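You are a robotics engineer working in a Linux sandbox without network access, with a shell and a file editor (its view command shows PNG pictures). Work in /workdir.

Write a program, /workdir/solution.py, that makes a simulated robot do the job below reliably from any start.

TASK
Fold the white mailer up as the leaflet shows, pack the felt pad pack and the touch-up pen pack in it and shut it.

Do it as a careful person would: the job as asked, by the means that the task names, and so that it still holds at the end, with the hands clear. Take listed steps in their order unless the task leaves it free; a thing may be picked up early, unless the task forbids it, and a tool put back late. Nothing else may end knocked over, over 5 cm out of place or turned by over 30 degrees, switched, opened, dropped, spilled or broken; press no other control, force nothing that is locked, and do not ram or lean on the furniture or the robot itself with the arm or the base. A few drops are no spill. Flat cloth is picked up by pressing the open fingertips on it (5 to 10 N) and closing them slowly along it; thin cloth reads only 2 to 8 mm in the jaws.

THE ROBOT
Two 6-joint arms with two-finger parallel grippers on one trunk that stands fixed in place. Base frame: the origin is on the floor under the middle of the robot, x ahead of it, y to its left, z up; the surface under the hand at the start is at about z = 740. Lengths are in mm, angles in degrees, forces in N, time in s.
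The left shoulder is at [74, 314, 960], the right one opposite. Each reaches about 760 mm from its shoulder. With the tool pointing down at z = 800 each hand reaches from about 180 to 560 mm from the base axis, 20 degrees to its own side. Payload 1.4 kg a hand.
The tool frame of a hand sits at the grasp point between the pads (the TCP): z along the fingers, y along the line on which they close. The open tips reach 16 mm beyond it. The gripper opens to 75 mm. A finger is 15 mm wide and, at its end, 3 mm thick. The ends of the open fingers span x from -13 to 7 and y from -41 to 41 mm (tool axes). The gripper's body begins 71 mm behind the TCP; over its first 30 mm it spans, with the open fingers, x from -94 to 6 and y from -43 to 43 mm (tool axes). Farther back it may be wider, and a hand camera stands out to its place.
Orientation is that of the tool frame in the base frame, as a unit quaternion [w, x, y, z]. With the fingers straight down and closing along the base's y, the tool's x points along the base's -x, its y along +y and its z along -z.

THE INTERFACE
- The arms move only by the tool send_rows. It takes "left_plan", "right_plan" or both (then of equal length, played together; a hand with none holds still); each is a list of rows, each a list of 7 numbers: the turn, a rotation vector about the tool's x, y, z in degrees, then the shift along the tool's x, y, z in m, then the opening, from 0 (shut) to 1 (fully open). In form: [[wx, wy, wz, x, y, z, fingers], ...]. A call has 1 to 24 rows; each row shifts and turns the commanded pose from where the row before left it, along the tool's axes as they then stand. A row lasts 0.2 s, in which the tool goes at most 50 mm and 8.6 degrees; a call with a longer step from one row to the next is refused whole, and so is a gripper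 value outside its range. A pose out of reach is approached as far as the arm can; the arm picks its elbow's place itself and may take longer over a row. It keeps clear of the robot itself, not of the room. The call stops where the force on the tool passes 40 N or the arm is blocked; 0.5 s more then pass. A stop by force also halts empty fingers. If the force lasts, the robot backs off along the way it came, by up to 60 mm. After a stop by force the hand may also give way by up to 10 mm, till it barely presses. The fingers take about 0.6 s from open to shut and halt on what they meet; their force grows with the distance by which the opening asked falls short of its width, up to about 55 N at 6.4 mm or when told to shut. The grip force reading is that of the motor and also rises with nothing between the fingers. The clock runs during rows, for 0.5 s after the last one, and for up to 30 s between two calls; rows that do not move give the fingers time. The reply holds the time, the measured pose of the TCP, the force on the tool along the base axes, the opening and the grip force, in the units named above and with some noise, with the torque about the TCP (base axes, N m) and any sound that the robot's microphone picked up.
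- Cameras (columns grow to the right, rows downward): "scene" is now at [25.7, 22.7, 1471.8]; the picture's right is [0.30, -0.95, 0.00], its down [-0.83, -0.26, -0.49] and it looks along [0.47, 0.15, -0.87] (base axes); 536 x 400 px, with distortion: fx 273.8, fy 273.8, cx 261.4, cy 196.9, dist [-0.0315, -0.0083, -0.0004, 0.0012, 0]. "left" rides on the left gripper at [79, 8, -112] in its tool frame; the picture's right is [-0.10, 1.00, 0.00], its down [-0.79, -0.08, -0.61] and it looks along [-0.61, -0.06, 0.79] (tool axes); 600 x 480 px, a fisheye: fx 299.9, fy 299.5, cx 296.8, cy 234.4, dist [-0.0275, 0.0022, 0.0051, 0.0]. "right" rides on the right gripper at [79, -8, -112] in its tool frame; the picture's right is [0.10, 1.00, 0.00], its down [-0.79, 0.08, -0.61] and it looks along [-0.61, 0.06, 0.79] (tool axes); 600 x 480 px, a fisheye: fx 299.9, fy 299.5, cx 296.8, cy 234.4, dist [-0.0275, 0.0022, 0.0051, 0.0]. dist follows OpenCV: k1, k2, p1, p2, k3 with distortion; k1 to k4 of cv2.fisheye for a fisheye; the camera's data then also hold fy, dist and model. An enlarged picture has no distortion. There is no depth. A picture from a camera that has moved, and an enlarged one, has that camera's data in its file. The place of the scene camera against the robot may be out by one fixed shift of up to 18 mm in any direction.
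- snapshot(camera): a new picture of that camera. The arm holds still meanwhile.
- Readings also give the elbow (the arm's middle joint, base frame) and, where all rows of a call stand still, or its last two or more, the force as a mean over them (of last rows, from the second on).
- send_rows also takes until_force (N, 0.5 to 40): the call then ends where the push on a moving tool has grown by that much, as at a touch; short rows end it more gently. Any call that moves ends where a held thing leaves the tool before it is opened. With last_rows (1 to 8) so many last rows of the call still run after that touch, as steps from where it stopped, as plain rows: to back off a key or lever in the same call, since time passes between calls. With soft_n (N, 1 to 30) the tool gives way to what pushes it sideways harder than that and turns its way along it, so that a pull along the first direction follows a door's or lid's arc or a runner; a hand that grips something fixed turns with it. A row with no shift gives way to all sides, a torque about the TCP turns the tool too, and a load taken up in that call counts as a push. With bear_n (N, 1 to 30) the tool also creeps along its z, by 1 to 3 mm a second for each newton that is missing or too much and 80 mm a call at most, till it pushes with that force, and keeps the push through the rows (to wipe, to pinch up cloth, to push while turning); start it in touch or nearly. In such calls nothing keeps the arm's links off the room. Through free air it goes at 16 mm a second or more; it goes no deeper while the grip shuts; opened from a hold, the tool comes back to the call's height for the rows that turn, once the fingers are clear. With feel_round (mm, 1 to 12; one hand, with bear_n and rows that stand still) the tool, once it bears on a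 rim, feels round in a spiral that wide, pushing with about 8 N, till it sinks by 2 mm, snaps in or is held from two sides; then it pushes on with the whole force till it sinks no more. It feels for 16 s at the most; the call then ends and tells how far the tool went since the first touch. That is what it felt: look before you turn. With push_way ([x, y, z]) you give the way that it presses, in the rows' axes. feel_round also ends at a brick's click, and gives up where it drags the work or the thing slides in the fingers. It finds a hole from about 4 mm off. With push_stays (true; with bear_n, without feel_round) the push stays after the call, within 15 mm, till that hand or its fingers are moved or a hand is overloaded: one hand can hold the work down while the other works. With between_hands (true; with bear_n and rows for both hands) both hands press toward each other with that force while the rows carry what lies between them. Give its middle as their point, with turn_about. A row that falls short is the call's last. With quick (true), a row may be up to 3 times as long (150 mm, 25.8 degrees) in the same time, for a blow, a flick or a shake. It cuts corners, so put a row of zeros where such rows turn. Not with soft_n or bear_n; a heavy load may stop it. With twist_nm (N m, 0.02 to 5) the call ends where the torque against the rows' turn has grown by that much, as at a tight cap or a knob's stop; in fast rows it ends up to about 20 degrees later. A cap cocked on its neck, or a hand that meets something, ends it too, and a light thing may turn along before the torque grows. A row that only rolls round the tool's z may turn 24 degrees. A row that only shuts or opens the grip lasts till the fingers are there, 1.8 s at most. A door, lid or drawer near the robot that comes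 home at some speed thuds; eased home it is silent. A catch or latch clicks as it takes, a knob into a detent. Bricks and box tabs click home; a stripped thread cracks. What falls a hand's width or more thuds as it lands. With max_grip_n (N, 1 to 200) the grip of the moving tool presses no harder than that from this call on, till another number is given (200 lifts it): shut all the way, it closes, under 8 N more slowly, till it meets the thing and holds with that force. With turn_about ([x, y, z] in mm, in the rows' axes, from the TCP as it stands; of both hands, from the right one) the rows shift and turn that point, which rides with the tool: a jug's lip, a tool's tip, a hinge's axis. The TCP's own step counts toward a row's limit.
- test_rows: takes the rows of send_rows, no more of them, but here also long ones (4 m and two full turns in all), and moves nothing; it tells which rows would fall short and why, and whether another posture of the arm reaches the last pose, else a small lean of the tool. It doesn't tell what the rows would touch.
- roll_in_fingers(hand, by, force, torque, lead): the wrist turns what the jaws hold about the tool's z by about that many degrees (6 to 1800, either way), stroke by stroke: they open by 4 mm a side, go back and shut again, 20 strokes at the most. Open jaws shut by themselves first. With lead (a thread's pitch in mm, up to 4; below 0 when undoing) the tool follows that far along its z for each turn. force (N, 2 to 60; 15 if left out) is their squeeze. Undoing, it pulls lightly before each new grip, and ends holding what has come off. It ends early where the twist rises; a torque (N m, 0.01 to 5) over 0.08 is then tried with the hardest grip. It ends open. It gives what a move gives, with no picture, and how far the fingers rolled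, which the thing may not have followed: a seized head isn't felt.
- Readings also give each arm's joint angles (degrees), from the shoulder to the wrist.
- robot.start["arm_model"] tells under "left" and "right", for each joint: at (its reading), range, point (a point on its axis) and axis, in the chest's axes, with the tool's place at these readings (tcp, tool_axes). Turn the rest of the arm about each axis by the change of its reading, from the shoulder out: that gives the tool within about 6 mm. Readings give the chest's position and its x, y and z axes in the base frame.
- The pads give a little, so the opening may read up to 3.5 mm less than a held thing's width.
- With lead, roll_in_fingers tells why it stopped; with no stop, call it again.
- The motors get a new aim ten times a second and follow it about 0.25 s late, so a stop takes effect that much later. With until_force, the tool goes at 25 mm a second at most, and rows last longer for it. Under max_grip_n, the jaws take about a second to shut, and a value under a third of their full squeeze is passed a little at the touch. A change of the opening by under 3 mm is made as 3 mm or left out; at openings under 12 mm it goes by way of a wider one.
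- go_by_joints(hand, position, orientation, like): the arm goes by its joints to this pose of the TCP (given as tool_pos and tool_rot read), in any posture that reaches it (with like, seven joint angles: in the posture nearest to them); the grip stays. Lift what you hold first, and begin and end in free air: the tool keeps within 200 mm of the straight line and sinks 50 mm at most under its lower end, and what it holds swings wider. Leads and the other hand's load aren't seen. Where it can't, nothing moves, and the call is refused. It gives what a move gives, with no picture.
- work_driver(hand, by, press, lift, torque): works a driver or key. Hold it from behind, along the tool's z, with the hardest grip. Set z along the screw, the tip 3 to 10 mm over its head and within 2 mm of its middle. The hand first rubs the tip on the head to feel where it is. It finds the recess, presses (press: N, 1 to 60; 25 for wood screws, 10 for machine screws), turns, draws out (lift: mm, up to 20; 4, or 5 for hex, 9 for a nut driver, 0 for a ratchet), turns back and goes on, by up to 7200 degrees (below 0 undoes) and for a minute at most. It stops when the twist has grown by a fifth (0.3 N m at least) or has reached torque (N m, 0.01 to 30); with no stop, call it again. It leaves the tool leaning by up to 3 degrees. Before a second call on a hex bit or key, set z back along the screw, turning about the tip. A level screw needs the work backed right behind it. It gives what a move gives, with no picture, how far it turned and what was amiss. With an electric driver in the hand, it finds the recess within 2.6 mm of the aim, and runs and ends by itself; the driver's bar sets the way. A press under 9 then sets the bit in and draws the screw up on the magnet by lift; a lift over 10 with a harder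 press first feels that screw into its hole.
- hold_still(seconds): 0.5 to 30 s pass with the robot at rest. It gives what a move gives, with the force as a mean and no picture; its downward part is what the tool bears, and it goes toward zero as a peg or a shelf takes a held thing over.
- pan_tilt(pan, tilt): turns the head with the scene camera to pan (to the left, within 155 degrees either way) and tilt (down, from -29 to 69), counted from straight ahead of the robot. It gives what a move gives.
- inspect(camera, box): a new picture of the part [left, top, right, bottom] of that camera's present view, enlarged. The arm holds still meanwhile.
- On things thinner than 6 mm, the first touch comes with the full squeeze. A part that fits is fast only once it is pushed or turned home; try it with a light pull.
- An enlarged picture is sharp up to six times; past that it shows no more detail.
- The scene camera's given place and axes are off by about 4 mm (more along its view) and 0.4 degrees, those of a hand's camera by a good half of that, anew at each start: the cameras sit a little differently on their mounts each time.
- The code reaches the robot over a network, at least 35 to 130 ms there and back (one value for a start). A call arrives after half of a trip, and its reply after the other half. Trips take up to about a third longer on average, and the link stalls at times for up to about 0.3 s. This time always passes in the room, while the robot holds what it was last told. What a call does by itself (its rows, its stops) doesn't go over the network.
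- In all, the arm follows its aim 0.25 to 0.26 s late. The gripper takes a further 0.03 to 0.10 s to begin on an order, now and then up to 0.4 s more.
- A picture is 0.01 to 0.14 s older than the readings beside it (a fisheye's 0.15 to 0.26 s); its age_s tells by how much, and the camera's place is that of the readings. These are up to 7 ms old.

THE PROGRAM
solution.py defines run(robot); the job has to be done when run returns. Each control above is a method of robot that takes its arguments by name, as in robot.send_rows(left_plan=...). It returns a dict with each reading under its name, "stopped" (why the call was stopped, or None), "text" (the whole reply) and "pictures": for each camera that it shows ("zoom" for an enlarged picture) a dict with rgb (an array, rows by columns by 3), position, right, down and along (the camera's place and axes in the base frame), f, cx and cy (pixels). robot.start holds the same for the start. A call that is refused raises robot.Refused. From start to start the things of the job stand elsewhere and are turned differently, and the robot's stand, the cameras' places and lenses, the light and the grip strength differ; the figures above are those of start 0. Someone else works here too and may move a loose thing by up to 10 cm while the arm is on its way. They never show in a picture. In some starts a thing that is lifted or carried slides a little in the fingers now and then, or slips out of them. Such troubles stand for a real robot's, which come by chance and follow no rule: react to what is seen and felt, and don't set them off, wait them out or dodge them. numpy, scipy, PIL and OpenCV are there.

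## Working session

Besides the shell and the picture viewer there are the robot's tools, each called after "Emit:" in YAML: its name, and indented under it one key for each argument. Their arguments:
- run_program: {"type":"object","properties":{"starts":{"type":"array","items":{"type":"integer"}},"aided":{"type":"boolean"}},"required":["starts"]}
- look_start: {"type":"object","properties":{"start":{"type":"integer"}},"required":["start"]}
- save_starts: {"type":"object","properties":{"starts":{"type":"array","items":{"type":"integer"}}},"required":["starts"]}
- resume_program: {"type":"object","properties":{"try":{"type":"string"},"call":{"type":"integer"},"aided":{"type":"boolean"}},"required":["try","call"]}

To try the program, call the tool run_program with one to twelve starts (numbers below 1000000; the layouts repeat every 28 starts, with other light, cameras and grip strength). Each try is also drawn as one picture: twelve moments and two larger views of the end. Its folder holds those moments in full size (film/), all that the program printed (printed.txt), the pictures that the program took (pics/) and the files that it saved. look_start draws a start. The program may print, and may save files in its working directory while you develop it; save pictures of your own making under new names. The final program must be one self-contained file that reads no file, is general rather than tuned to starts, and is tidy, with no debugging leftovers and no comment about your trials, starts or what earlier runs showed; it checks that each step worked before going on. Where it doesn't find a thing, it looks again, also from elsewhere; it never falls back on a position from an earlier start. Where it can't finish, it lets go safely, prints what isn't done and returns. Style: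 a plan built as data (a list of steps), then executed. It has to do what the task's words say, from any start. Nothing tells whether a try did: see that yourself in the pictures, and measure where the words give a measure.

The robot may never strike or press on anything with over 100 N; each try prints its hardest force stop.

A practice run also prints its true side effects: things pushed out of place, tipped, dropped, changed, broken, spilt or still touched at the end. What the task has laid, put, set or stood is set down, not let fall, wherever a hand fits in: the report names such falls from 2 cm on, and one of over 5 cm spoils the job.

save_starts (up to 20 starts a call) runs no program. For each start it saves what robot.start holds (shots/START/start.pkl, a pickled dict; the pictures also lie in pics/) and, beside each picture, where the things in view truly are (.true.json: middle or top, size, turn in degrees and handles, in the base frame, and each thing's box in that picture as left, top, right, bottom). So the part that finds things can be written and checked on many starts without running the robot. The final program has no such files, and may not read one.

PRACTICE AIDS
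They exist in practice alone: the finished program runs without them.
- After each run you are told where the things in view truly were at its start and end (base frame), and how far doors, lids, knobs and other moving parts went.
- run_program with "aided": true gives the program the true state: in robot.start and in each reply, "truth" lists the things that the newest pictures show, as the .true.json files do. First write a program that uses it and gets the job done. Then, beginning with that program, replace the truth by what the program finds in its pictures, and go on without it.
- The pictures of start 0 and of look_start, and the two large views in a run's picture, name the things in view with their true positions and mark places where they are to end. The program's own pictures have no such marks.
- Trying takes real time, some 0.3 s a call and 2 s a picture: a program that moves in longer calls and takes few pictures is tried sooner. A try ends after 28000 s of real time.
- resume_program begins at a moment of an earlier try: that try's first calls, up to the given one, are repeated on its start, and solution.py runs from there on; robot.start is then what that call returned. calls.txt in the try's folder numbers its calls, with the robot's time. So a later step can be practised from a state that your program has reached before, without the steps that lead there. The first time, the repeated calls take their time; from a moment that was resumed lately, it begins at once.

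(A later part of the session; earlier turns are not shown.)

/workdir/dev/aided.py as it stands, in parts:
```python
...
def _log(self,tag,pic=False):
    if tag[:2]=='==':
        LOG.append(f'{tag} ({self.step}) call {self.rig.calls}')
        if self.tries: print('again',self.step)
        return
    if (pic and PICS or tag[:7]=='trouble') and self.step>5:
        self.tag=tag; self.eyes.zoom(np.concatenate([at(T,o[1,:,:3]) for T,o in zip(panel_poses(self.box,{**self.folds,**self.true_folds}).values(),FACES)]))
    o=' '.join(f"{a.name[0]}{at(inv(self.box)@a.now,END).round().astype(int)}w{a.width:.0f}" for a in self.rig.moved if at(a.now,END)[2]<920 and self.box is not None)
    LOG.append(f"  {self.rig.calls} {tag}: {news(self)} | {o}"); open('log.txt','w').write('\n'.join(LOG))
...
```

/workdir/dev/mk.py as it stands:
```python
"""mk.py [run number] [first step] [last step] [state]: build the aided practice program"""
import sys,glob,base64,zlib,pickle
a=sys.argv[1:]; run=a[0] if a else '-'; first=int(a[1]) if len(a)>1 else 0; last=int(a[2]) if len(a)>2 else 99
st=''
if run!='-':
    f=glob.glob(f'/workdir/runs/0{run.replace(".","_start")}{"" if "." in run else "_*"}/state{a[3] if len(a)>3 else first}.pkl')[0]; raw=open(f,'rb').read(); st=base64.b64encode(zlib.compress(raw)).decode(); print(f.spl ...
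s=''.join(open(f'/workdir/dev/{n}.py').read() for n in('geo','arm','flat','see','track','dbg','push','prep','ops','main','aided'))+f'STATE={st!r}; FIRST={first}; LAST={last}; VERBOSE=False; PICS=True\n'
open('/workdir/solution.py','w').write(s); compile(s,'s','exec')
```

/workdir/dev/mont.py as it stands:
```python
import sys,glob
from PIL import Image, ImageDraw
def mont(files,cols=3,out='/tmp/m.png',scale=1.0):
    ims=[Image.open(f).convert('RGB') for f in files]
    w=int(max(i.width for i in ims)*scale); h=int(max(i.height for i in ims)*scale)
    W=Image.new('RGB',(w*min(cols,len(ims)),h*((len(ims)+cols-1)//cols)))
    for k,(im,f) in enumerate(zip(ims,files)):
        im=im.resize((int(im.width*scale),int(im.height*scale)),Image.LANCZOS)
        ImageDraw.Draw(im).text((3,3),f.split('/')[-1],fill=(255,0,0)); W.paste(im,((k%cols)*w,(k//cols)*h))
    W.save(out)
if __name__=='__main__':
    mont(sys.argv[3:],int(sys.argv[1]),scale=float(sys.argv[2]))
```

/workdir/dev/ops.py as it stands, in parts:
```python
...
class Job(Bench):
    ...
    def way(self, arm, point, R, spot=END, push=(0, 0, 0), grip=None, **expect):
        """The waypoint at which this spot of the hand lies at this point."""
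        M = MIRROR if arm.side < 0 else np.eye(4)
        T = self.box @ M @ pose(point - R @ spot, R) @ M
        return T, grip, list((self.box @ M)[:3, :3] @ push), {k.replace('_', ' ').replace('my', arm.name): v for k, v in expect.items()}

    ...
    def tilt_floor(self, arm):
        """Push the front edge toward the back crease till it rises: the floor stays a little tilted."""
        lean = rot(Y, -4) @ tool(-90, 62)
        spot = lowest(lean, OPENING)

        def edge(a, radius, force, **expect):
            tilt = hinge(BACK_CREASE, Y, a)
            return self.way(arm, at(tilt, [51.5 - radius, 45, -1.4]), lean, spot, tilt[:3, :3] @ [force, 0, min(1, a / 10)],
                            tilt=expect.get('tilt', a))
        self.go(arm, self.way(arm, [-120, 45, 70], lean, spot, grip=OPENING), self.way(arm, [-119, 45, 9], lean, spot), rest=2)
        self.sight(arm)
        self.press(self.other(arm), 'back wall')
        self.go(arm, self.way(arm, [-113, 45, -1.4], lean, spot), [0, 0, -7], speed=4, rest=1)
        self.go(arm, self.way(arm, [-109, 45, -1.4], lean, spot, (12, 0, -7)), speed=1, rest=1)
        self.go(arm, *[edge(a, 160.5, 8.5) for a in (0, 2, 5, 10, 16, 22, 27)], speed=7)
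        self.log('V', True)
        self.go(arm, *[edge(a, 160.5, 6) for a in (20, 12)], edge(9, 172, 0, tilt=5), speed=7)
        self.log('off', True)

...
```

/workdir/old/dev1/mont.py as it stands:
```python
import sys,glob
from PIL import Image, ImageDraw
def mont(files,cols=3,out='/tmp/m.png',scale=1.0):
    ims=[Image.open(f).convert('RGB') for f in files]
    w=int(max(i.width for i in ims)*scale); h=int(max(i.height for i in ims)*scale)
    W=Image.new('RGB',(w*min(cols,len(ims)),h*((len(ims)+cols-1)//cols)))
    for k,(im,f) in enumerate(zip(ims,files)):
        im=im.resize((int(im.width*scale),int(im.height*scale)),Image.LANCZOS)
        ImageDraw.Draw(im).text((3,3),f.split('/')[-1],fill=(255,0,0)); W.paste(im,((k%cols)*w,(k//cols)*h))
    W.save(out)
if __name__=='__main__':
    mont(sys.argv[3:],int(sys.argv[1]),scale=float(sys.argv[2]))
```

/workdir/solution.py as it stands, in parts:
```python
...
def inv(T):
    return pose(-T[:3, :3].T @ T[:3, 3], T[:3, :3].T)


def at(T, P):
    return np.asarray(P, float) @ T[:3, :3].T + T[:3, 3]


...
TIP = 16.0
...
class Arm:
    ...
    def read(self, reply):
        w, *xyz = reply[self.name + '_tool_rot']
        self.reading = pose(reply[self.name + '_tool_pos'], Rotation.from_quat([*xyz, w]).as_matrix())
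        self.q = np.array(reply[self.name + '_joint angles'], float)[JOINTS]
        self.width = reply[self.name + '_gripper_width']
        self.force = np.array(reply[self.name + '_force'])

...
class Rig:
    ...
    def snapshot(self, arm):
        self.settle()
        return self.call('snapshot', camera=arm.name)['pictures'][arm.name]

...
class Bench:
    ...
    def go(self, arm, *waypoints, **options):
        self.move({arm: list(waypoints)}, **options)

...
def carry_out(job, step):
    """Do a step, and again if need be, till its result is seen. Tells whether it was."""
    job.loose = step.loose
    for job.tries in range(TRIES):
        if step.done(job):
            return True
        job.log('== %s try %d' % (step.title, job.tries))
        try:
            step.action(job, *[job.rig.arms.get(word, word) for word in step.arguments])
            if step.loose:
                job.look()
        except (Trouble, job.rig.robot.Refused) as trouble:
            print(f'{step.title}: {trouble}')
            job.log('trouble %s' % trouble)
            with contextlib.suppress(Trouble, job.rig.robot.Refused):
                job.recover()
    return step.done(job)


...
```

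```bash
cd /workdir/dev; cat see.py; cat track.py
```

```text
# ---------------------------------------------------------------- seeing
TABLE = 740.0
FLOOR = TABLE + 1.4
CUBE = np.array(list(itertools.product((-.5, .5), repeat=3)))
PACKS = {'felt pad pack': np.array([75., 45, 17]), 'pen pack': np.array([115., 28, 17])}


def on_table(x, y, yaw=0., z=FLOOR):
    return pose([x, y, z], rot(Z, yaw))


def heading(T):
    return np.degrees(np.arctan2(T[1, 0], T[0, 0]))


def slid(T, v):
    """Pose T shifted by v[:2] and turned by v[2] on the table."""
    return nudge(T, [v[0], v[1], 0, 0, 0, v[2]])


class View:
    """A picture, with its colours measured against those of the table top."""

    def __init__(self, pic, camera, wood=None):
        self.pic, self.camera = pic, camera
        rgb = cv2.GaussianBlur(pic['rgb'].astype('f4'), (0, 0), .7)
        r, g, b = rgb.reshape(-1, 3)[::7].T
        self.wood = np.median(rgb.reshape(-1, 3)[::7][(r > 90) & (b < .72 * r) & (g > .66 * r)], 0) if wood is None else wood
        self.r, self.g, self.b = np.moveaxis(rgb / self.wood, -1, 0)
        self.white = np.clip((self.b - 1.25) / .45, 0, 1)

    def pixels(self, P):
        return project(self.pic, self.camera, P)

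    def faces(self, lit=False):
        """How much each pixel looks like a white face of the card, or only like a well lit one, from 0 to 1."""
        blue = self.b - self.r
        around, red = (cv2.morphologyEx(image, cv2.MORPH_CLOSE, np.ones((7, 7))) for image in (blue, self.r))
        signs = [(around / np.maximum(red * red, .2) - .08) / .2, blue / np.maximum(around, .05) * 1.25 - .1, (red - .35) / .3]
        return np.prod(np.clip(signs[:2 + lit], 0, 1), 0)

    def tint(self, name):
        """How much each pixel looks like this pack, from 0 to 1: its top and sides, and its colour alone."""
        green = (self.g + .03) / (self.r + .03)
        if name == 'pen pack':
            return (np.clip((.98 - green) / .2, 0, 1),) * 2
        grey = np.median((self.b / (self.r + .01))[self.b > 1.3 * self.r + .02])
        body = np.clip((green - 1.04) / .24, 0, 1) * np.clip((1.15 - self.r) / .25, 0, 1)
        return body, body * np.clip(cv2.GaussianBlur(self.b - grey * self.r, (0, 0), 2) / .08, 0, 1)

    def from_above(self, image, z, step, x=(130, 870), y=(-560, 560)):
        """The image as a map of the level z: rows run along x, columns along y."""
        x, y = np.arange(*x, step), np.arange(*y, step)
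        uv = self.pixels(np.stack(np.broadcast_arrays(x[:, None], y, z), -1)).astype('f4')
        return cv2.remap(image.astype('f4'), uv[..., 0], uv[..., 1], cv2.INTER_LINEAR), x, y


def best_match(chart, x, y, shape, yaws, margin):
    """Where on a chart the polygons shape(yaw) are filled best, with the least of anything around them."""
    step, best = x[1] - x[0], (-np.inf, None)
    half = int((max(np.hypot(*p.T).max() for yaw in yaws for p in shape(yaw)) + margin) / step) + 1
    chart = cv2.copyMakeBorder(chart, half, half, half, half, cv2.BORDER_CONSTANT, value=0)
    for yaw in yaws:
        body = np.zeros((2 * half + 1,) * 2, 'f4')
        for p in shape(yaw):
            cv2.fillPoly(body, [((p / step + half)[:, ::-1] * 16).astype('i4')], 1, shift=4)
        rim = cv2.dilate(body, np.ones((int(margin / step) * 2 + 1,) * 2)) - body
        score = (cv2.matchTemplate(chart, body / body.sum(), cv2.TM_CCORR)
                 - cv2.matchTemplate(np.abs(chart), rim / rim.sum(), cv2.TM_CCORR))
        i, j = np.unravel_index(score.argmax(), score.shape)
        if score[i, j] > best[0]:
            best = score[i, j], (x[i], y[j], yaw)
    return best


def spot_blank(view):
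    """Rough pose of the flat blank anywhere on the table, or None."""
    def outline(yaw):
        return [panel[3] @ rot(Z, yaw)[:2, :2].T for panel in PANELS.values()]
    score, place = best_match(*view.from_above(view.white, TABLE + CARD, 4.), outline, range(0, 360, 3), 16)
    return on_table(*place) if score > .55 else None


def spot_pack(view, name):
    """Pose of a pack that lies anywhere on the table, or None."""
    size, (body, colour) = PACKS[name], view.tint(name)
    corners, middle = CUBE * size, TABLE + size[2] / 2

    def silhouette(yaw, slant=np.zeros(2)):
        P = corners @ rot(Z, yaw).T
        return [cv2.convexHull((P[:, :2] + P[:, 2:] * slant).astype('f4'))[:, 0]]

    def filled(tint, step, *window):
        chart, x, y = view.from_above(tint, middle, step, *window)
        chart = cv2.morphologyEx(chart, cv2.MORPH_CLOSE, np.ones((int(8 / step) * 2 + 1,) * 2))
        return chart - .6 * (1 - chart) * view.from_above(view.white, middle, step, *window)[0], x, y
    score, (x, y, yaw) = best_match(*filled(colour, 3.), silhouette, range(0, 180, 6), 15)
    if score < .5:
        return None
    slant = ([x, y] - view.camera[:2, 3]) / (view.camera[2, 3] - middle)
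    score, place = best_match(*filled(body, .7, (x - 90, x + 90), (y - 90, y + 90)), lambda a: silhouette(a, slant),
                              yaw + np.arange(-12, 12.1, 1.5), 9)
    return on_table(*place, middle) if score > .55 else None


def spot_table_edge(view):
    """How far ahead of the robot the table top begins."""
    chart, x, y = view.from_above(view.r * (view.b < 1.25 * view.r), TABLE, 2.)
    level = np.percentile(chart[:, np.abs(y) < 480], 70, axis=1)
    top = level > .85 * np.median(level[(x > 360) & (x < 460)])
    return x[np.argmax(np.convolve(top, np.ones(25), 'valid') == 25)]


def spot_leaflet(view, blank, edge):
    """The near left corner of the leaflet's stand, or None."""
    chart, x, y = view.from_above((view.b > 1.3) & (view.b > 1.45 * view.r), TABLE, 3.)
    chart = (chart > .5) & (x[:, None] > edge + 150) & (x[:, None] < edge + 500) & (y < 100) & (y > -400)
    covered = np.zeros(chart.shape, 'u1')
    for panel in PANELS.values():
        outline = at(blank, np.c_[panel[3], np.zeros(len(panel[3]))])[:, :2]
        cv2.fillPoly(covered, [((outline - [x[0], y[0]]) / 3)[:, ::-1].round().astype('i4')], 1)
    chart = cv2.morphologyEx(chart.astype('u1'), cv2.MORPH_CLOSE, np.ones((3, 3))) > cv2.dilate(covered, np.ones((7, 7)))
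    _, labels, stats, _ = cv2.connectedComponentsWithStats(cv2.morphologyEx(chart.astype('u1'), cv2.MORPH_OPEN, np.ones((5, 5))))
    if len(stats) < 2 or stats[1:, 4].max() < 600:
        return None
    i, j = np.nonzero(labels == 1 + stats[1:, 4].argmax())
    near = np.percentile(x[i], 1)
    return np.array([near, np.percentile(y[j][x[i] < near + 50], 99.5)])


# ---------------------------------------------------------------- following the folds
def flat_labels():
    """Which panel lies at each millimetre of the flat blank."""
    labels = np.full((460, 460), -1, 'i4')
    for k, panel in enumerate(PANELS.values()):
        cv2.fillPoly(labels, [((panel[3] + [150, 230])[:, ::-1] * 16).astype('i4')], k, shift=4)
    return labels


def faces(point, axis, outline):
    """A panel's outer face, which ends where the bend begins, its middle and its inner face."""
    outer = outline + 3 * np.cross(Z, axis)[:2] * (np.abs((outline - point[:2]) @ axis[1::-1]) < .1)[:, None]
    return np.array([[(x, y, z, 1) for x, y in loop] for loop, z in ((outer, -CARD / 2), (outline, 0), (outline, CARD / 2))])


LABELS = flat_labels()
FACES = [faces(*panel[1:]) for panel in PANELS.values()]
CUTS = np.stack([EDGE_POINT + a * np.cross(Z, EDGE_NORMAL) + b * Z for a, b in ((-2, -1), (2, -1), (2, 1), (-2, 1))], 1)
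MOUTH = np.array([(-50, -85, 58, 1), (50, -85, 58, 1), (50, 85, 58, 1), (-50, 85, 58, 1)])
# The change of a fold that moves the card by about a millimetre.
PER_MM = {'floor': .5, 'back': .4, 'lid': .5, 'outer': .6}
STAY, DAMP, CUT, HIGH = .1, .1, 90, .85


def uncovered(view, arms):
    """The pixels in which neither an arm nor a pack stands."""
    def disc(image, P, radius):
        size = radius * view.pic['f'] / max(at(inv(view.camera), P)[2], 100)
        cv2.circle(image, view.pixels(P).clip(-9999, 9999).astype(int), int(size), 1, -1)
    covered, near = np.zeros((2, *view.r.shape), 'u1')
    for T, _, points in arms:
        wrist = at(T, [-44, 0, -166])
        motor = unit(points[4] - wrist)
        for a, b, radius in ((points[2], points[3], 56), (points[3], wrist, 45), (wrist + 50 * motor, wrist + 85 * motor, 40),
                             (*at(T, [[0, 0, -122], [85, 0, -120]]), 13)):
            for P in np.linspace(a, b, 12):
                disc(covered, P, radius)
        for P in at(T, [*itertools.product((-80, -40, 0), (-50, 0, 50), (-55, -100)), *itertools.product([-10], (-35, 0, 35), [-10]),
                        (-44, 0, -166), (85, 0, -115)]):
            disc(near, P, 48)
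    packs = (view.tint('pen pack')[0] > .6) | (view.tint('felt pad pack')[1] > .6) & (view.r < .5)
    packs = cv2.dilate(cv2.morphologyEx(packs.astype('u1'), cv2.MORPH_OPEN, np.ones((7, 7))), np.ones((5, 5)))
    dark = cv2.dilate(cv2.erode((view.r < .62).astype('u1'), np.ones((9, 9))), np.ones((17, 17)))
    return 1 - (covered | packs | near & dark)


class Likeness:
    """Compares an enlarged picture with drawings of the mailer: its white faces, less the brown cut edges."""

    def __init__(self, view, scenery, known, lit=False):
        self.view, self.scenery, self.known = view, (scenery * 255).astype('u1'), known
        self.card, pic = (view.faces(lit) * 255).astype('u1'), view.pic
        self.lens = np.array([[pic['f'], 0, pic['cx']], [0, pic['f'], pic['cy']], [0, 0, 1]]) @ inv(view.camera)[:3]

    def drawing(self, box, folds):
        def pixels(P):
            return (P[..., :2] / P[..., 2:] * 16).astype('i4')

        def paint(k):
            for face in pixels(FACES[k][int(eyes[k, 2] > 0):][:2] @ lenses[k].T):
                cv2.fillPoly(image, [face], 255, shift=4)
        poses = np.array(list(panel_poses(box, folds).values()))
        image, lenses, back = self.scenery.copy(), self.lens @ poses, np.linalg.inv(poses)
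        eyes = (back @ self.view.camera[:, 3])[:, :3]
        for k in range(len(poses)):
            paint(k)
        if folds['lid'] > 15:
            cv2.fillPoly(image, [pixels(MOUTH @ lenses[0].T)], np.interp(folds['lid'], [15, 55], [255, 40]), shift=4)
            for name in ('lid', 'tuck'):
                paint(list(PANELS).index(name))
        facing = ((eyes[EDGE_PANEL] - EDGE_POINT) * EDGE_NORMAL).sum(1) > 90
        panel = EDGE_PANEL[facing]
        points = poses[panel] @ np.c_[EDGE_POINT + EDGE_NORMAL, np.ones(len(facing))][facing, :, None]
        points = (points[..., 0] @ back.transpose(0, 2, 1))[..., :3]
        share = (points[..., 2:] - np.sign(eyes[:, None, 2:]) * CARD / 2) / (points[..., 2:] - eyes[:, None, 2:] + 1e-9)
        crossing = np.clip(points + share * (eyes[:, None] - points) + [150.5, 230.5, 0], 0, 459).astype(int)
        covered = (LABELS[crossing[..., 0], crossing[..., 1]] == np.arange(len(poses))[:, None]) & (share[..., 0] > 0)
        cuts = CUTS[facing] @ lenses[panel, :, :3].transpose(0, 2, 1) + lenses[panel, None, :, 3]
        for cut in pixels(cuts[~covered.any(0)]):
            cv2.fillConvexPoly(image, cut, CUT, shift=4)
        return image

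    def difference(self, a, b, level):
        image = cv2.subtract(a, b, mask=self.known, dtype=cv2.CV_32F)
        for _ in range(level):
            image = cv2.pyrDown(image)
        return (image - HIGH * cv2.GaussianBlur(image, (0, 0), 2)).ravel() * (2 ** level / 255)

    def misfit(self, box, folds, level=1):
        """About how many pixels the drawing gets wrong."""
        return np.square(self.difference(self.card, self.drawing(box, folds), level)).sum()

    def best(self, options, level):
        """Of options (pose, folds, how far-fetched), the pose and folds that are most like the picture."""
        return min(options, key=lambda option: self.misfit(*option[:2], level) + option[2])[:2]

    def refine(self, box, folds, free, levels):
        """Gauss-Newton steps on blurred pictures; what the picture does not show stays as it is."""
        def state(x):
            x = x * scale
            return slid(box, x[:3]), {**folds, **{name: folds[name] + a for name, a in zip(free, x[3:])}}
        scale = np.array([1, 1, .3] + [PER_MM.get(name.split()[-1], 1.2) for name in free])
        x, each = np.zeros(len(scale)), np.eye(len(scale))
        for level in levels:
            J = np.array([self.difference(self.drawing(*state(x + d)), self.drawing(*state(x - d)), level) for d in each * 2 ** level / 2]) / 2 ** level
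            x += np.linalg.solve(J @ J.T + (STAY + DAMP) * each, J @ self.difference(self.card, self.drawing(*state(x)), level) - STAY * x)
        return state(x)

    def likely(self, box, folds, loose, count):
        """The few settings of the loose creases that are most like the picture, and well apart."""
        grid = np.array([*itertools.product(*loose.values())])
        options = [{**folds, **dict(zip(loose, angles))} for angles in grid]
        misfits = np.array([self.misfit(box, option, 2) for option in options])
        for _ in range(count if loose else 0):
            k = misfits.argmin()
            misfits[np.abs(grid[:, :2] - grid[k, :2]).max(1) < 16] = np.inf
            yield options[k]

    def agreement(self, box, folds):
        """How much of the drawing's contrast is found in the picture, from 0 to 1."""
        drawn, seen = (self.difference(image, self.scenery, 1) for image in (self.drawing(box, folds), self.card))
        return drawn @ seen / np.sqrt((drawn @ drawn) * (seen @ seen) + 1)

    def fit(self, box, folds, slack, loose, reach):
        """The pose and folds that the picture shows. slack: creases that may have given a little;
        loose: the angles at which others may stand; reach: how far to search."""
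        def settle(box, folds):
            for name in slack:
                if name not in loose:
                    box, folds = self.best([(box, {**folds, name: folds[name] + a}, .5 * abs(a)) for a in range(-24, 25, 3)], 2)
            return *self.refine(box, folds, free, (2, 2, 1)), 0
        free = list(dict.fromkeys([*slack, *loose]))
        found = self.best([settle(box, option) for option in (folds, *self.likely(box, folds, loose, 3))], 1)
        folds = {**folds, **{name: found[1][name] for name in loose}}
        moves = itertools.product(*[range(-36 * reach, 36 * reach + 1, 12)] * 2, range(-15 * reach, 15 * reach + 1, 5))
        moved = self.best([(slid(box, move), folds, .5 * np.linalg.norm(move) / reach) for move in moves], 3)[0]
        moved = self.refine(moved, folds, (), (3, 3, 2))[0]
        found = self.best([(*found, 0)] + [settle(moved, option) for option in (folds, *self.likely(moved, folds, loose, 2))], 1)
        return self.refine(*found, free, (1, 1))


class Eyes:
    """The head camera, held still over the table."""

    def __init__(self, rig):
        self.rig, self.levelling = rig, np.eye(4)
        rig.call('pan_tilt', pan=0, tilt=60)
        self.whole, self.scenery = self.wide(), None

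    def view(self, pic, wood=None):
        return View(pic, self.levelling @ camera_pose(pic), wood)

    def wide(self):
        return self.view(self.rig.call('snapshot', camera='scene')['pictures']['scene'])

    def zoom(self, points, margin=9):
        """An enlarged picture that holds these points."""
        uv, size = self.whole.pixels(points), np.array(self.whole.r.shape[::-1])
        half = size * max(1 / 12, *((np.ptp(uv, axis=0) / 2 + margin) / size))
        middle = np.clip((uv.min(0) + uv.max(0)) / 2, half, size - half)
        box = [int(v) for v in (*(middle - half), *(middle + half))]
        return self.view(self.rig.call('inspect', camera='scene', box=box)['pictures']['zoom'], self.whole.wood)

    def blank(self, level=False):
        """Pose of the flat blank, or None. It lies level, so it can also show how the camera is tilted."""
        self.whole = self.wide()
        rough = spot_blank(self.whole)
        if rough is None:
            return None
        view = self.zoom(at(rough, EDGE_POINT))
        place = (lambda x: nudge(rough, x)) if level else (lambda x: slid(rough, x))
        _, T, count, share = fit_flat(view.pic, lambda x: (view.camera, place(x)),
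                                      np.array([9, 9, 12, .5, .5, 3] if level else [9, 9, 3.]), (12, 8, 4, 3, 3))
        if count < 120 or share < .7:
            return None
        flat = on_table(*T[:2, 3], heading(T))
        self.levelling = flat @ inv(T) @ self.levelling
        covered = np.zeros(self.whole.r.shape, 'u1')
        for outline in FACES:
            cv2.fillPoly(covered, [self.whole.pixels(at(T, outline[1, :, :3])).round().astype('i4')], 1)
        self.scenery = self.whole.faces() * (1 - cv2.dilate(covered, np.ones((7, 7))))
        return flat

    def mailer(self, box, folds, slack, loose):
        """The pose and folds of the mailer, which were these. It is sought farther off if they fit badly."""
        states = [folds] + [{**folds, name: a} for name, span in loose.items() for a in np.linspace(span[0], span[-1], 4)]
        points = np.concatenate([at(T, outline[1, :, :3]) for state in states for T, outline in zip(panel_poses(box, state).values(), FACES)])
        best = (-1, None)
        for reach in (1, 3):
            view = self.zoom(points, 13 * reach)
            ground = on_level(view.pic, view.camera, np.indices(view.r.shape)[::-1].reshape(2, -1).T, TABLE)
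            behind = sample(self.scenery, self.whole.pixels(ground)).reshape(view.r.shape)
            known = uncovered(view, [arm.true_chain(arm.q) for arm in self.rig.arms.values()])
            likeness = Likeness(view, behind, known, lit='lid' in loose)
            found = likeness.fit(box, folds, slack, loose, reach)
            best = max(best, (likeness.agreement(*found), found), key=lambda option: option[0])
            self.agreement = best[0]
            if best[0] > .75:
                break
        if best[0] < .5:
            raise Trouble('the mailer is not to be seen')
        return best[1]
```

```bash
cd /workdir/dev; cat pics.py; ls ../runs/083_start4/pics | sed -n '/^37[0-9]/,/^40/p' | grep png; ls ../runs/083_start0/pics | grep -E "^35[0-9].*png"; sed -n '/== raise/,/== fold the front/p' ../runs/083_start0/log.txt
```

```text
"""pics.py run call [call..] [s:scale]: montage of recorded zooms"""
import sys,glob,pickle
from mont import mont
def load(run):
    d=glob.glob(f'/workdir/runs/0{run.replace(".","_start")}{"" if "." in run else "_*"}')[0]; D=pickle.load(open(d+'/data.pkl','rb')); F=sorted(glob.glob(d+'/pics/*_zoom.png'),key=lambda f:int(f.split('/')[-1].split('_')[0]))
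    for e,f in zip(D[::-1],F[::-1]): e['file']=f
    return D
if __name__=='__main__':
    D=load(sys.argv[1]); a=[v for v in sys.argv[2:] if ':' not in v]; s=float(([v[2:] for v in sys.argv if v[:2]=='s:']+[.7])[0])
    if not a: print([(e['call'],e['tag'][:6]) for e in D])
    else: mont([min(D,key=lambda e:abs(e['call']-int(c)))['file'] for c in a],3,scale=s)
378_scene.png
380_scene.png
381_zoom.png
385_left.png
386_right.png
389_left.png
390_right.png
393_left.png
394_right.png
398_left.png
399_right.png
354_zoom.png
== raise the front wall try 0 (6) call 125
  sight right True [-0.8 -0.6 -0.5] [-0.2  0.1 -0. ]
  130 held:  | l[96 -9 -3]w0
  131 look [438.4  75.1] 0.8 q0.83 
  135 V: back=23 front=6 @440,83,762 t23 | r[-51 -42  74]w75
  137 off: back=6 @436,83,747 t6 | r[-79 -39  30]w75
  138 in:  | r[-78 -49  19]w56
  141 pinch: back=54 @458,83,784 t55 | r[-24 -50 117]w3
  143 V: back=83 front=5 @481,83,793 t84 | r[ 43 -49 140]w3
  150 up: back=38 front=104 @440,84,742 y0 t0 | r[-35 -47  37]w3
  152 held: @440,84,741 | l[18 52  0]w0
  153 look [443.4  76.1] 0.7 q0.87 front=107 back=42 OFF [-0.2 -0.1  0.1] front=104
  158 look [444.   75.2] 1.0 q0.89 front=60 back=41 rfe=2
== fold the front wall up try 0 (7) call 158
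```

```bash
cd /workdir/dev; python pics.py 83.4 378 382 384 s:.75; cp /tmp/m.png /tmp/m1.png; python pics.py 83.0 131 135 357 s:.75;  python -c "
import cv2,numpy as np
a=cv2.imread('/tmp/m1.png');b=cv2.imread('/tmp/m.png');cv2.imwrite('/tmp/m.png',np.vstack([a,b]))"
```

```text
(no output)
```

View /tmp/m.png

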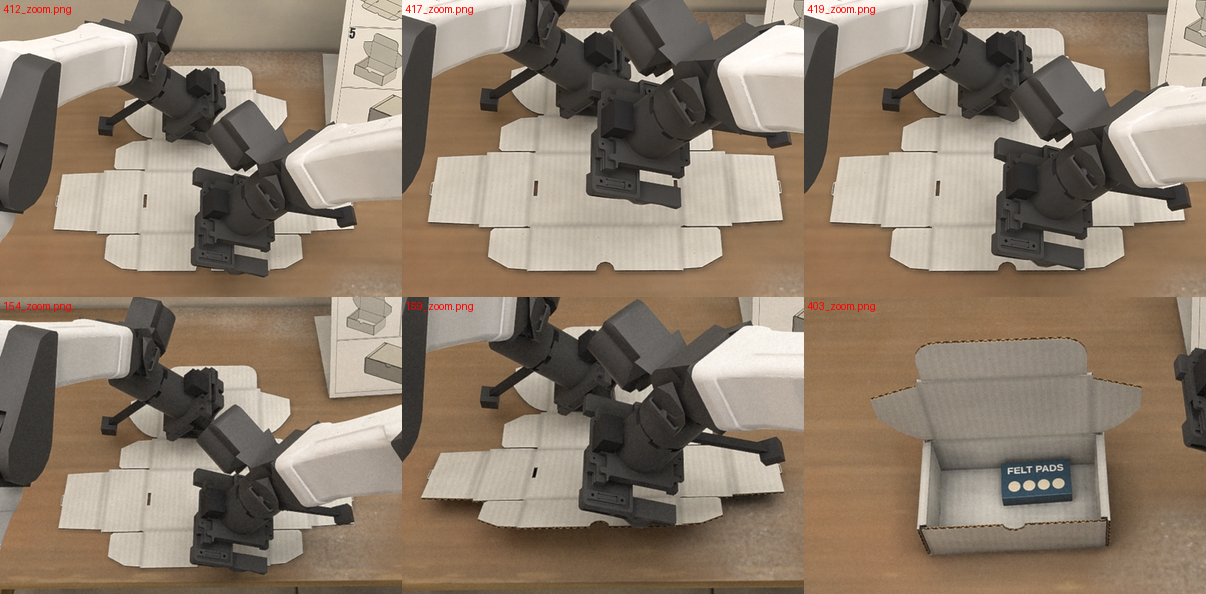

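```bash
cd /workdir/dev; cat arm.py; sed -n '/== calibrate the arms there/,/== raise/p' ../runs/083_start4/log.txt
```

```text
# ---------------------------------------------------------------- the arms
JOINTS = [0, 1, 3, 4, 5, 6]
TIP = 16.0
END = (0, 0, TIP)
OPENING = 75.0


class Trouble(Exception):
    """A step did not work."""


class Arm:
    """One arm: its joints, what was last commanded, and how its true pose differs from its readings."""
    # Joint offsets, sag per N m, and the shift of the arm's foot: expected values and spreads.
    USUAL = np.array([0, 0, 0, 0, 0, 0, .08, .5, 1, 0, 0, 0])
    SPREAD = np.array([1.5, 2.5, 3, 4, 3, 3, .1, .3, .7, 9, 9, 7])
    STIFFNESS = np.array([4, 6, 3.7, .3, .28, .15])  # N m per degree
    astray = False

    def __init__(self, name, start):
        model = start['arm_model'][name]
        self.name, self.side = name, 1 if name == 'left' else -1
        self.chest = pose(start['chest position'])
        self.zero, self.range, self.points, self.axes = (
            np.array(model[key], float)[JOINTS] for key in ('at', 'range', 'point', 'axis'))
        self.axes = unit(self.axes)
        self.home = pose(model['tcp'], Rotation.from_matrix(np.array(model['tool_axes']).T).as_matrix())
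        self.errors = self.USUAL.copy()
        self.sightings = []
        self.read(start)
        self.local_q, self.local = self.q, np.zeros(6)
        self.mount = inv(self.reading) @ camera_pose(start['pictures'][name])
        self.grip, self.astray = self.width, False
        self.let_be()

    def let_be(self):
        self.command, self.command_q, self.goal_q, self.push = self.reading, self.q, self.q, np.zeros(3)

    def read(self, reply):
        w, *xyz = reply[self.name + '_tool_rot']
        self.reading = pose(reply[self.name + '_tool_pos'], Rotation.from_quat([*xyz, w]).as_matrix())
        self.q = np.array(reply[self.name + '_joint angles'], float)[JOINTS]
        self.width = reply[self.name + '_gripper_width']
        self.force = np.array(reply[self.name + '_force'])

    def chain(self, q):
        """Tool pose, and each joint's axis and point, at the joint angles q."""
        T, axes, points = self.chest, [], []
        for angle, point, axis in zip(q - self.zero, self.points, self.axes):
            axes.append(T[:3, :3] @ axis)
            points.append(at(T, point))
            T = T @ hinge(point, axis, angle)
        return T @ self.home, np.array(axes), np.array(points)

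    def true_chain(self, q, errors=None):
        near = np.exp(-np.sum(((q - self.local_q) / [25, 25, 40, 40, 40, 70]) ** 2)) if errors is None else 0
        errors = self.errors if errors is None else errors
        T, axes, points = self.chain(q)
        centres = np.r_[(points[1:4] + points[2:5]) / 2, points[5:], [at(T, [-44, 0, -85])]]
        weights = np.array([11.8, 8.8, 4.4, 3.9, 6.9])
        q = q + errors[:6]
        for j in (1, 2, 3):
            lever = weights[j - 1:] @ (centres[j - 1:] - points[j]) / 1000
            q[j] += errors[5 + j] * (lever[0] * axes[j, 1] - lever[1] * axes[j, 0])
        T, axes, points = self.chain(q)
        return nudge(pose(errors[9:]) @ T, self.local * near), axes, points + errors[9:]

    def truly(self, q, reading, errors=None):
        return self.true_chain(q, errors)[0] @ inv(self.chain(q)[0]) @ reading

    @property
    def now(self):
        return self.truly(self.q, self.reading)

    @property
    def goal(self):
        return self.true_chain(self.goal_q)[0]

    def give(self, q, push):
        """How far the soft joints must be commanded beyond q for the fingertips to exert this force."""
        T, axes, points = self.chain(q)
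        return np.cross(axes, at(T, [0, 0, TIP]) - points) @ push / 1000 / self.STIFFNESS

    def solve(self, T, q):
        """Joint readings near q that put the tool truly at T, and by how much (mm and degrees) they miss it.
        At the end of its reach the hand leans, rather than that the fingertips fall short."""
        low, high = self.range[:, 0] + [2, 2, 24, 2, 8, 2], self.range[:, 1] - 2
        for _ in range(25):
            here, axes, points = self.true_chain(q)
            d, w = at(T, END) - at(here, END), gap(here, T)[1]
            J, free = np.r_[np.radians(np.cross(axes, at(here, END) - points)).T, axes.T * .5], np.ones(6, bool)
            for _ in range(2):
                step = np.linalg.solve((J * free).T @ (J * free) + .005 * np.eye(6), (J * free).T @ np.r_[d, w * .5])
                free &= np.where(step < 0, q > low, q < high)
            if np.abs(step).max() < .01:
                break
            q = np.clip(q + step * min(1, 20 / np.abs(step).max()), low, high)
        return q, np.linalg.norm(np.r_[d, w])

    def postures(self, poses):
        """Joint readings that take the tool through these poses, as far as they are within reach."""
        q, miss = self.solve(poses[0], np.array([10., 40, 100, 0, 80, 0]))
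        if miss > .5:
            q = np.r_[q[:5], -.8 * q[5]]
        for T in poses:
            q, miss = self.solve(T, q)
            if miss > .5:
                return
            yield q

    def margin(self, q):
        """Degrees to the nearest stop of a joint, or to a stretched elbow."""
        return (np.abs(self.range - q[:, None]).min(1) - [0, 0, 15, 0, 0, 0]).min()

    def learn(self, camera, weight=1.0):
        """Take in where the hand's camera truly stood at the present readings."""
        self.sightings.append((self.q, self.reading, camera @ inv(self.mount), weight))

        def misfit(x):
            rows = [(x - self.USUAL) / self.SPREAD]
            for q, reading, seen, w in self.sightings:
                d, t = gap(self.truly(q, reading, x), seen)
                rows.append(np.r_[d / .9, t / .3] * w)
            return np.concatenate(rows)
        self.errors = least_squares(misfit, self.errors, x_scale=self.SPREAD, loss='soft_l1', f_scale=2,
                                    max_nfev=6).x
        self.local_q = self.q
        self.local = .8 * np.concatenate(gap(self.truly(self.q, self.reading, self.errors), self.sightings[-1][2]))


class Rig:
    """Both arms, moved along waypoints given as true poses."""

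    def __init__(self, robot):
        self.robot = robot
        self.arms = {name: Arm(name, robot.start) for name in HANDS}
        self.left, self.right = self.arms['left'], self.arms['right']
        self.reply, self.heard = robot.start, set()

    def call(self, control, **arguments):
        self.reply = getattr(self.robot, control)(**arguments)
        self.heard.update(re.findall(r'\w+', self.reply.get('heard', '')))
        if 'left_tool_pos' in self.reply:
            for arm in self.arms.values():
                arm.read(self.reply)
        return self.reply

    def note(self, *_):
        pass

    def move(self, paths, speed=20.0, spin=6.0, rest=0, **options):
        """paths: for each moving arm a list of waypoints. A waypoint is a pose, an opening in mm, a force in N
        (as a list) that the fingertips are to exert, a tuple of these, or None."""
        track = {arm: [(arm.goal, arm.grip, arm.push)] for arm in paths}
        for k in range(max(map(len, paths.values()))):
            ends, n = {}, 1
            for arm, path in paths.items():
                T, grip, push = before = track[arm][-1]
                item = path[k] if k < len(path) else None
                for part in item if isinstance(item, tuple) else (item,):
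                    if isinstance(part, np.ndarray):
                        T = part
                    elif isinstance(part, list):
                        push = np.array(part, float)
                    elif isinstance(part, (int, float)):
                        grip = part
                ends[arm] = T, grip, push
                d, w = gap(before[0], T)
                n = max(n, np.linalg.norm(d) / speed, np.linalg.norm(w) / spin, abs(grip - before[1]) / 25,
                        np.linalg.norm(push - before[2]) / 5)
            n = int(np.ceil(n - 1e-3))
            self.note(paths, k, n)
            for arm in paths:
                (A, a, f), (B, b, g) = track[arm][-1], ends[arm]
                track[arm] += [(blend(A, B, t), a + (b - a) * t, f + (g - f) * t) for t in np.arange(1, n + 1) / n]
        plans = {}
        for arm, steps in track.items():
            q, plans[arm] = arm.goal_q, []
            for T, grip, push in steps[1:] + steps[-1:] * rest:
                q, miss = arm.solve(T, q)
                if miss > 16:
                    raise Trouble(f'the {arm.name} arm does not reach {T[:3, 3].round()} (joints {q.round()})')
                self.strain = max(getattr(self, 'strain', 0), miss)
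                plans[arm].append((q, grip, push))
        return self.play(plans, **options)

    def travel(self, routes, **options):
        """Go through free air by the joints, which never runs into their stops.
        routes: for each moving arm a list of joint readings."""
        plans = {}
        for arm, route in routes.items():
            corners = np.array([arm.goal_q, *route])
            rows = np.r_[0, np.abs(np.diff(corners, axis=0) / [3, 3, 3.5, 5, 5, 6]).max(1).cumsum()]
            plans[arm] = corners, rows
        n = int(max(rows[-1] for _, rows in plans.values())) + 1
        self.note({}, 0, n)
        stopped = self.play({arm: [(np.array(along(rows[-1] * k / n, rows, *corners.T)), arm.grip, np.zeros(3))
                                   for k in range(1, n + 1)] for arm, (corners, rows) in plans.items()}, **options)
        for arm in routes:
            self.anchor(arm)
        return stopped

    def settle(self):
        """Wait till the arms are at rest."""
        for _ in range(4):
            before = {arm: arm.q for arm in self.arms.values()}
            if all(np.abs(arm.goal_q - q).max() < 1.5 for arm, q in before.items()):
                return
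            self.call('hold_still', seconds=.6)
            if all(np.abs(arm.q - q).max() < .15 for arm, q in before.items()):
                return

    def snapshot(self, arm):
        self.settle()
        return self.call('snapshot', camera=arm.name)['pictures'][arm.name]

    def play(self, plans, carrying=False, **options):
        """Send lists of (joint readings, opening, force), one row each. Tells why it stopped, if it did."""
        while any(plans.values()):
            rows = {}
            for arm, plan in plans.items():
                rows[arm.name + '_plan'] = []
                for arm.goal_q, arm.grip, arm.push in plan[:24]:
                    arm.command_q = arm.goal_q + arm.give(arm.goal_q, arm.push)
                    T = arm.chain(arm.command_q)[0]
                    d, w = gap(arm.command, T)
                    T = blend(arm.command, T, 1 / max(1, np.linalg.norm(d) / 49, np.linalg.norm(w) / 8.5))
                    step, arm.command = inv(arm.command) @ T, T
                    row = [*turn_of(step[:3, :3]), *step[:3, 3] / 1000, np.clip(arm.grip / OPENING, 0, 1)]
                    rows[arm.name + '_plan'].append([float(v) for v in row])
            aims = {arm: arm.command for arm in plans}
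            reply, done = self.call('send_rows', **rows, **options), 24
            stopped = reply['stopped']
            for arm in plans:
                short = next((reply[key] for key in reply if key.startswith(arm.name + ' hand out of reach')), None)
                if stopped or short:
                    arm.let_be()
                    arm.astray = not reply['stopped']
                if short and np.linalg.norm(gap(arm.reading, aims[arm])[0]) > 20:
                    stopped = short
            if stopped:
                if carrying or 'left the tool' not in stopped:
                    return stopped
                done = min(int(re.search(r'row (\d+)', stopped).group(1)), min(map(len, plans.values())) - 1)
            plans = {arm: plan[done:] for arm, plan in plans.items()}
        return None

    def anchor(self, arm):
        """After a row fell short the commanded pose is not known exactly; in free air, name it anew."""
        if arm.astray:
            x, y, z, w = Rotation.from_matrix(arm.command[:3, :3]).as_quat()
            self.call('go_by_joints', hand=arm.name, position=arm.command[:3, 3].tolist(), orientation=[w, x, y, z],
                      like=np.insert(arm.q, 2, 0).tolist())
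            arm.astray = False
== calibrate the arms there try 0 (5) call 348
  sight left True [-0.9 -0.8  0.4] [ 0.  -0.2  0.1]
  sight right True [-1.7  0.4  0.4] [ 0.1 -0.2 -0.1]
  sight left True [-0.8 -0.8  0.4] [ 0.1  0.1 -0.1]
  sight right True [-0.8  0.6  1. ] [0.1 0.1 0.2]
  sight left True [-0.5 -0.1  0.1] [ 0.2 -0.2  0.1]
  sight right True [-0.6  0.4  0.7] [-0.  -0.2 -0. ]
  sight left True [0.6 0.3 0.2] [ 0.1 -0.2 -0.1]
  sight right True [ 0.7  0.2 -0.3] [ 0.  -0.2  0.1]
  sight left True [-0.6 -0.9  0.1] [ 0.1  0.2 -0.2]
  sight right True [-0.6  0.4 -0. ] [0.  0.2 0.3]
  blank [435.4  23.3] 0.2
== raise the front wall try 0 (6) call 372
```

```bash
cd /workdir/dev; python - <<'E'
s=open('ops.py').read()
s=s.replace("""[0, 0, -7], speed=4, rest=1)
        self.go(arm, self.way(arm, [-109, 45, -1.4], lean, spot, (12, 0, -7)), speed=1, rest=1)
""","""[0, 0, -7], speed=4, rest=1)
        self.log('landed', arm)
        self.go(arm, self.way(arm, [-109, 45, -1.4], lean, spot, (12, 0, -7)), speed=1, rest=1)
        self.log('pushed', arm)
""")
open('ops.py','w').write(s)
s=open('aided.py').read()
s=s.replace("""    if (pic and PICS or""","""    if isinstance(pic,Arm):
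        a=pic; pic=False; N=inv(self.box)@a.now; w=a.width/2
        tag+=f" tips {at(N,[6,w,TIP]).round(1)} {at(N,[6,-w,TIP]).round(1)} F{a.force.round()}"
        if VERBOSE: self.rig.snapshot(a)
    if (pic and PICS or""")
open('aided.py','w').write(s)
E
cat dbg.py; python mk.py 83.4 6 7; sed -i 's/VERBOSE=False/VERBOSE=True/' ../solution.py; sed -i "s/for job.tries in range(TRIES)/for job.tries in range(1)/" ../solution.py
```

```text
import pickle, time, base64, zlib
np.set_printoptions(precision=1, suppress=True, linewidth=170)
NAMES={'front wall':'front','back wall':'back','lid':'lid','tuck flap':'tuck',**{s+a:s+b for s in('left ','right ') for a,b in(('front ear','front ear'),('back ear','back ear'),('lid wing','wing'),('outer wall','outer'),('wall top','top'),('inner wall','inner'))}}
def truth(r):
    return {NAMES.get(k,k):t for t in r.get('truth',[]) for k in[t['name'].replace('white mailer ','')]}
def true_box(r,old=None):
    th=truth(r)
    if 'white mailer' not in th: return old
    m=th['white mailer']; nm={'front':(-51.5,0),'back':(51.5,0),'left outer':(0,93),'right outer':(0,-93)}
    A=[(v,th[k]['pivot'][:2]) for k,v in nm.items() if k in th]+[((0,0),m['centre'][:2])]
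    x=least_squares(lambda x:np.r_[np.ravel([at(pose([x[0],x[1],0],rot([0,0,1],x[2])),[*a,0])[:2]-b for a,b in A]),x[2]-m['yaw']-90],[*m['centre'][:2],m['yaw']+90]).x
    return pose([*x[:2],741.4],rot([0,0,1],x[2]))
def fine(r):
    th=truth(r); m=th.get('white mailer',{})
    return ' '.join(f"{''.join(w[0] for w in k.split()) if ' ' in k else k}={t['now']:.0f}" for k,t in sorted(th.items()) if 'now' in t and abs(t['now'])>1.5)+(f" @{m['centre'][0]:.0f},{m['centre'][1]:.0f},{m['centre'][2]:.0f} y{m['yaw']+90:.0f} t{m['tilt']}" if m else '')
083_start4 call 372
```

Emit:
resume_program:
  try: "083_start4"
  call: 372
  aided: true

```text
start 4: the program ran to its end; ended at 520 s after 37 calls; force stops 0; side effects: ck box is still touched; picture: runs/084_start4/film.png
truly, at the start (base frame, mm): white mailer middle [335.0, 17.0, 741.0], turned 24.0 degrees; felt pad pack middle [380.0, -391.0, 748.0], turned 9.0 degrees; white mailer inside top [334.0, 21.0, 743.0], turned 24.0 degrees; touch-up pen pack middle [485.0, 346.0, 748.0], turned 169.0 degrees; white mailer right lid wing middle [365.0, 205.0, 741.0], turned to 0.0 degrees (shut 90.0, open 0.0); white mailer right back ear middle [406.0, 135.0, 741.0], turned to 0.0 degrees (shut 90.0, open 0.0); white mailer lid middle [271.0, 163.0, 741.0], turned to -0.0 degrees (shut 90.0, open 0.0); white mailer back wall middle [303.0, 91.0, 741.0], turned to -0.0 degrees (shut 90.0, open 0.0); white mailer tuck flap middle [241.0, 232.0, 741.0], turned to -0.0 degrees (shut 90.0, open 0.0); white mailer right outer wall middle [447.0, 66.0, 741.0], turned to -0.0 degrees (shut 90.0, open 0.0); white mailer right wall top middle [477.0, 79.0, 741.0], turned to -0.0 degrees (shut 90.0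, open 0.0); white mailer left front ear middle [264.0, -100.0, 741.0], turned to -0.0 degrees (shut 90.0, open 0.0); white mailer right inner wall middle [506.0, 92.0, 741.0], turned to -0.0 degrees (shut 90.0, open 0.0); white mailer front wall middle [367.0, -56.0, 741.0], turned to 0.0 degrees (shut 90.0, open 0.0); white mailer left lid wing middle [177.0, 122.0, 741.0], turned to 0.0 degrees (shut 90.0, open 0.0); white mailer left outer wall middle [223.0, -32.0, 741.0], turned to -0.0 degrees (shut 90.0, open 0.0)
truly, at the end (base frame, mm): white mailer middle [448.0, 34.0, 741.0], turned -89.0 degrees; felt pad pack middle [380.0, -391.0, 748.0], turned 9.0 degrees; white mailer inside top [452.0, 34.0, 743.0], turned -89.0 degrees; touch-up pen pack middle [418.0, 441.0, 748.0], turned 170.0 degrees; white mailer left outer wall middle [446.0, 156.0, 742.0], turned to 0.0 degrees (shut 90.0, open 0.0); white mailer left back ear middle [525.0, 147.0, 742.0], turned to 0.1 degrees (shut 90.0, open 0.0); white mailer back wall middle [528.0, 35.0, 742.0], turned to 0.0 degrees (shut 90.0, open 0.0); white mailer left wall top middle [446.0, 189.0, 742.0], turned to -0.0 degrees (shut 90.0, open 0.0); white mailer left front ear middle [367.0, 145.0, 742.0], turned to 0.1 degrees (shut 90.0, open 0.0); white mailer front wall middle [368.0, 33.0, 742.0], turned to 0.2 degrees (shut 90.0, open 0.0); white mailer left inner wall middle [445.0, 220.0, 742.0], turned to -0.0 degrees (shut 90.0, open 0.0); white mailer left lid wing middle [606.0, 139.0, 742.0], turned to 0.1 degrees (shut 90.0, open 0.0); white mailer lid middle [607.0, 36.0, 742.0], turned to 0.4 degrees (shut 90.0, open 0.0); white mailer right inner wall middle [450.0, -153.0, 742.0], turned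 to 0.0 degrees (shut 90.0, open 0.0); white mailer right wall top middle [450.0, -121.0, 742.0], turned to 0.0 degrees (shut 90.0, open 0.0); white mailer right back ear middle [528.0, -78.0, 742.0], turned to 0.1 degrees (shut 90.0, open 0.0)
truly, parts that move: white mailer right lid wing turns from 90 (shut) to 0 (open) degrees: 0 at the start, 0 to 0.1 on the way, 0.1 at the end; white mailer right back ear turns from 90 (shut) to 0 (open) degrees: 0 at the start, 0 to 0.1 on the way, 0.1 at the end; white mailer lid turns from 90 (shut) to 0 (open) degrees: -0 at the start, -0 to 0.4 on the way, 0.4 at the end; white mailer back wall turns from 90 (shut) to 0 (open) degrees: -0 at the start, -0 to 0.1 on the way, 0 at the end; white mailer tuck flap turns from 90 (shut) to 0 (open) degrees: -0 at the start, -0 to -0 on the way, 0 at the end; white mailer right outer wall turns from 90 (shut) to 0 (open) degrees: -0 at the start, -0 to -0 on the way, 0 at the end; white mailer right wall top turns from 90 (shut) to 0 (open) degrees: -0 at the start, -0 to -0 on the way, 0 at the end; white mailer left front ear turns from 90 (shut) to 0 (open) degrees: -0 at the start, -0 to 0.1 on the way, 0.1 at the end
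NOT DONE 6 raise the front wall
end call 409 looks off: 1
```

```bash
cd /workdir/dev; head -8 ../runs/084_start4/log.txt; ls ../runs/084_start4/pics | grep png; python - <<'E'
import glob,cv2,numpy as np
F=sorted(glob.glob('/workdir/runs/084_start4/pics/*_right.png'))
ims=[cv2.resize(cv2.imread(f)[150:400,150:500],None,fx=1.6,fy=1.6,interpolation=cv2.INTER_CUBIC) for f in F[-2:]]
cv2.imwrite('/tmp/m.png',np.hstack(ims))
E
```

```text
== raise the front wall try 0 (6) call 372
  sight right True [-0.9 -1.  -0.4] [-0.1 -0.1  0. ]
  377 held: @447,35,742 y0 t0 | l[ 97 -10  -3]w0
  378 look [434.6  23.6] 0.1 q0.90 
  381 landed tips [-117.5  -51.9   -1.1] [-42.6 -52.2   2.6] F[ 0.  0. -1.]:  | r[-80 -47   3]w75
  384 pushed tips [-101.2  -52.5   -0.8] [-26.5 -52.9   5.9] F[-8. -1.  1.]: @448,34,742 y1 | r[-64 -47   5]w75
  386 V:  | r[-22 -38  88]w75
  388 off:  | r[-78 -39  37]w75
415_zoom.png
418_right.png
422_zoom.png
425_right.png
428_right.png
430_zoom.png
432_zoom.png
437_zoom.png
439_zoom.png
447_zoom.png
450_zoom.png
455_zoom.png
```

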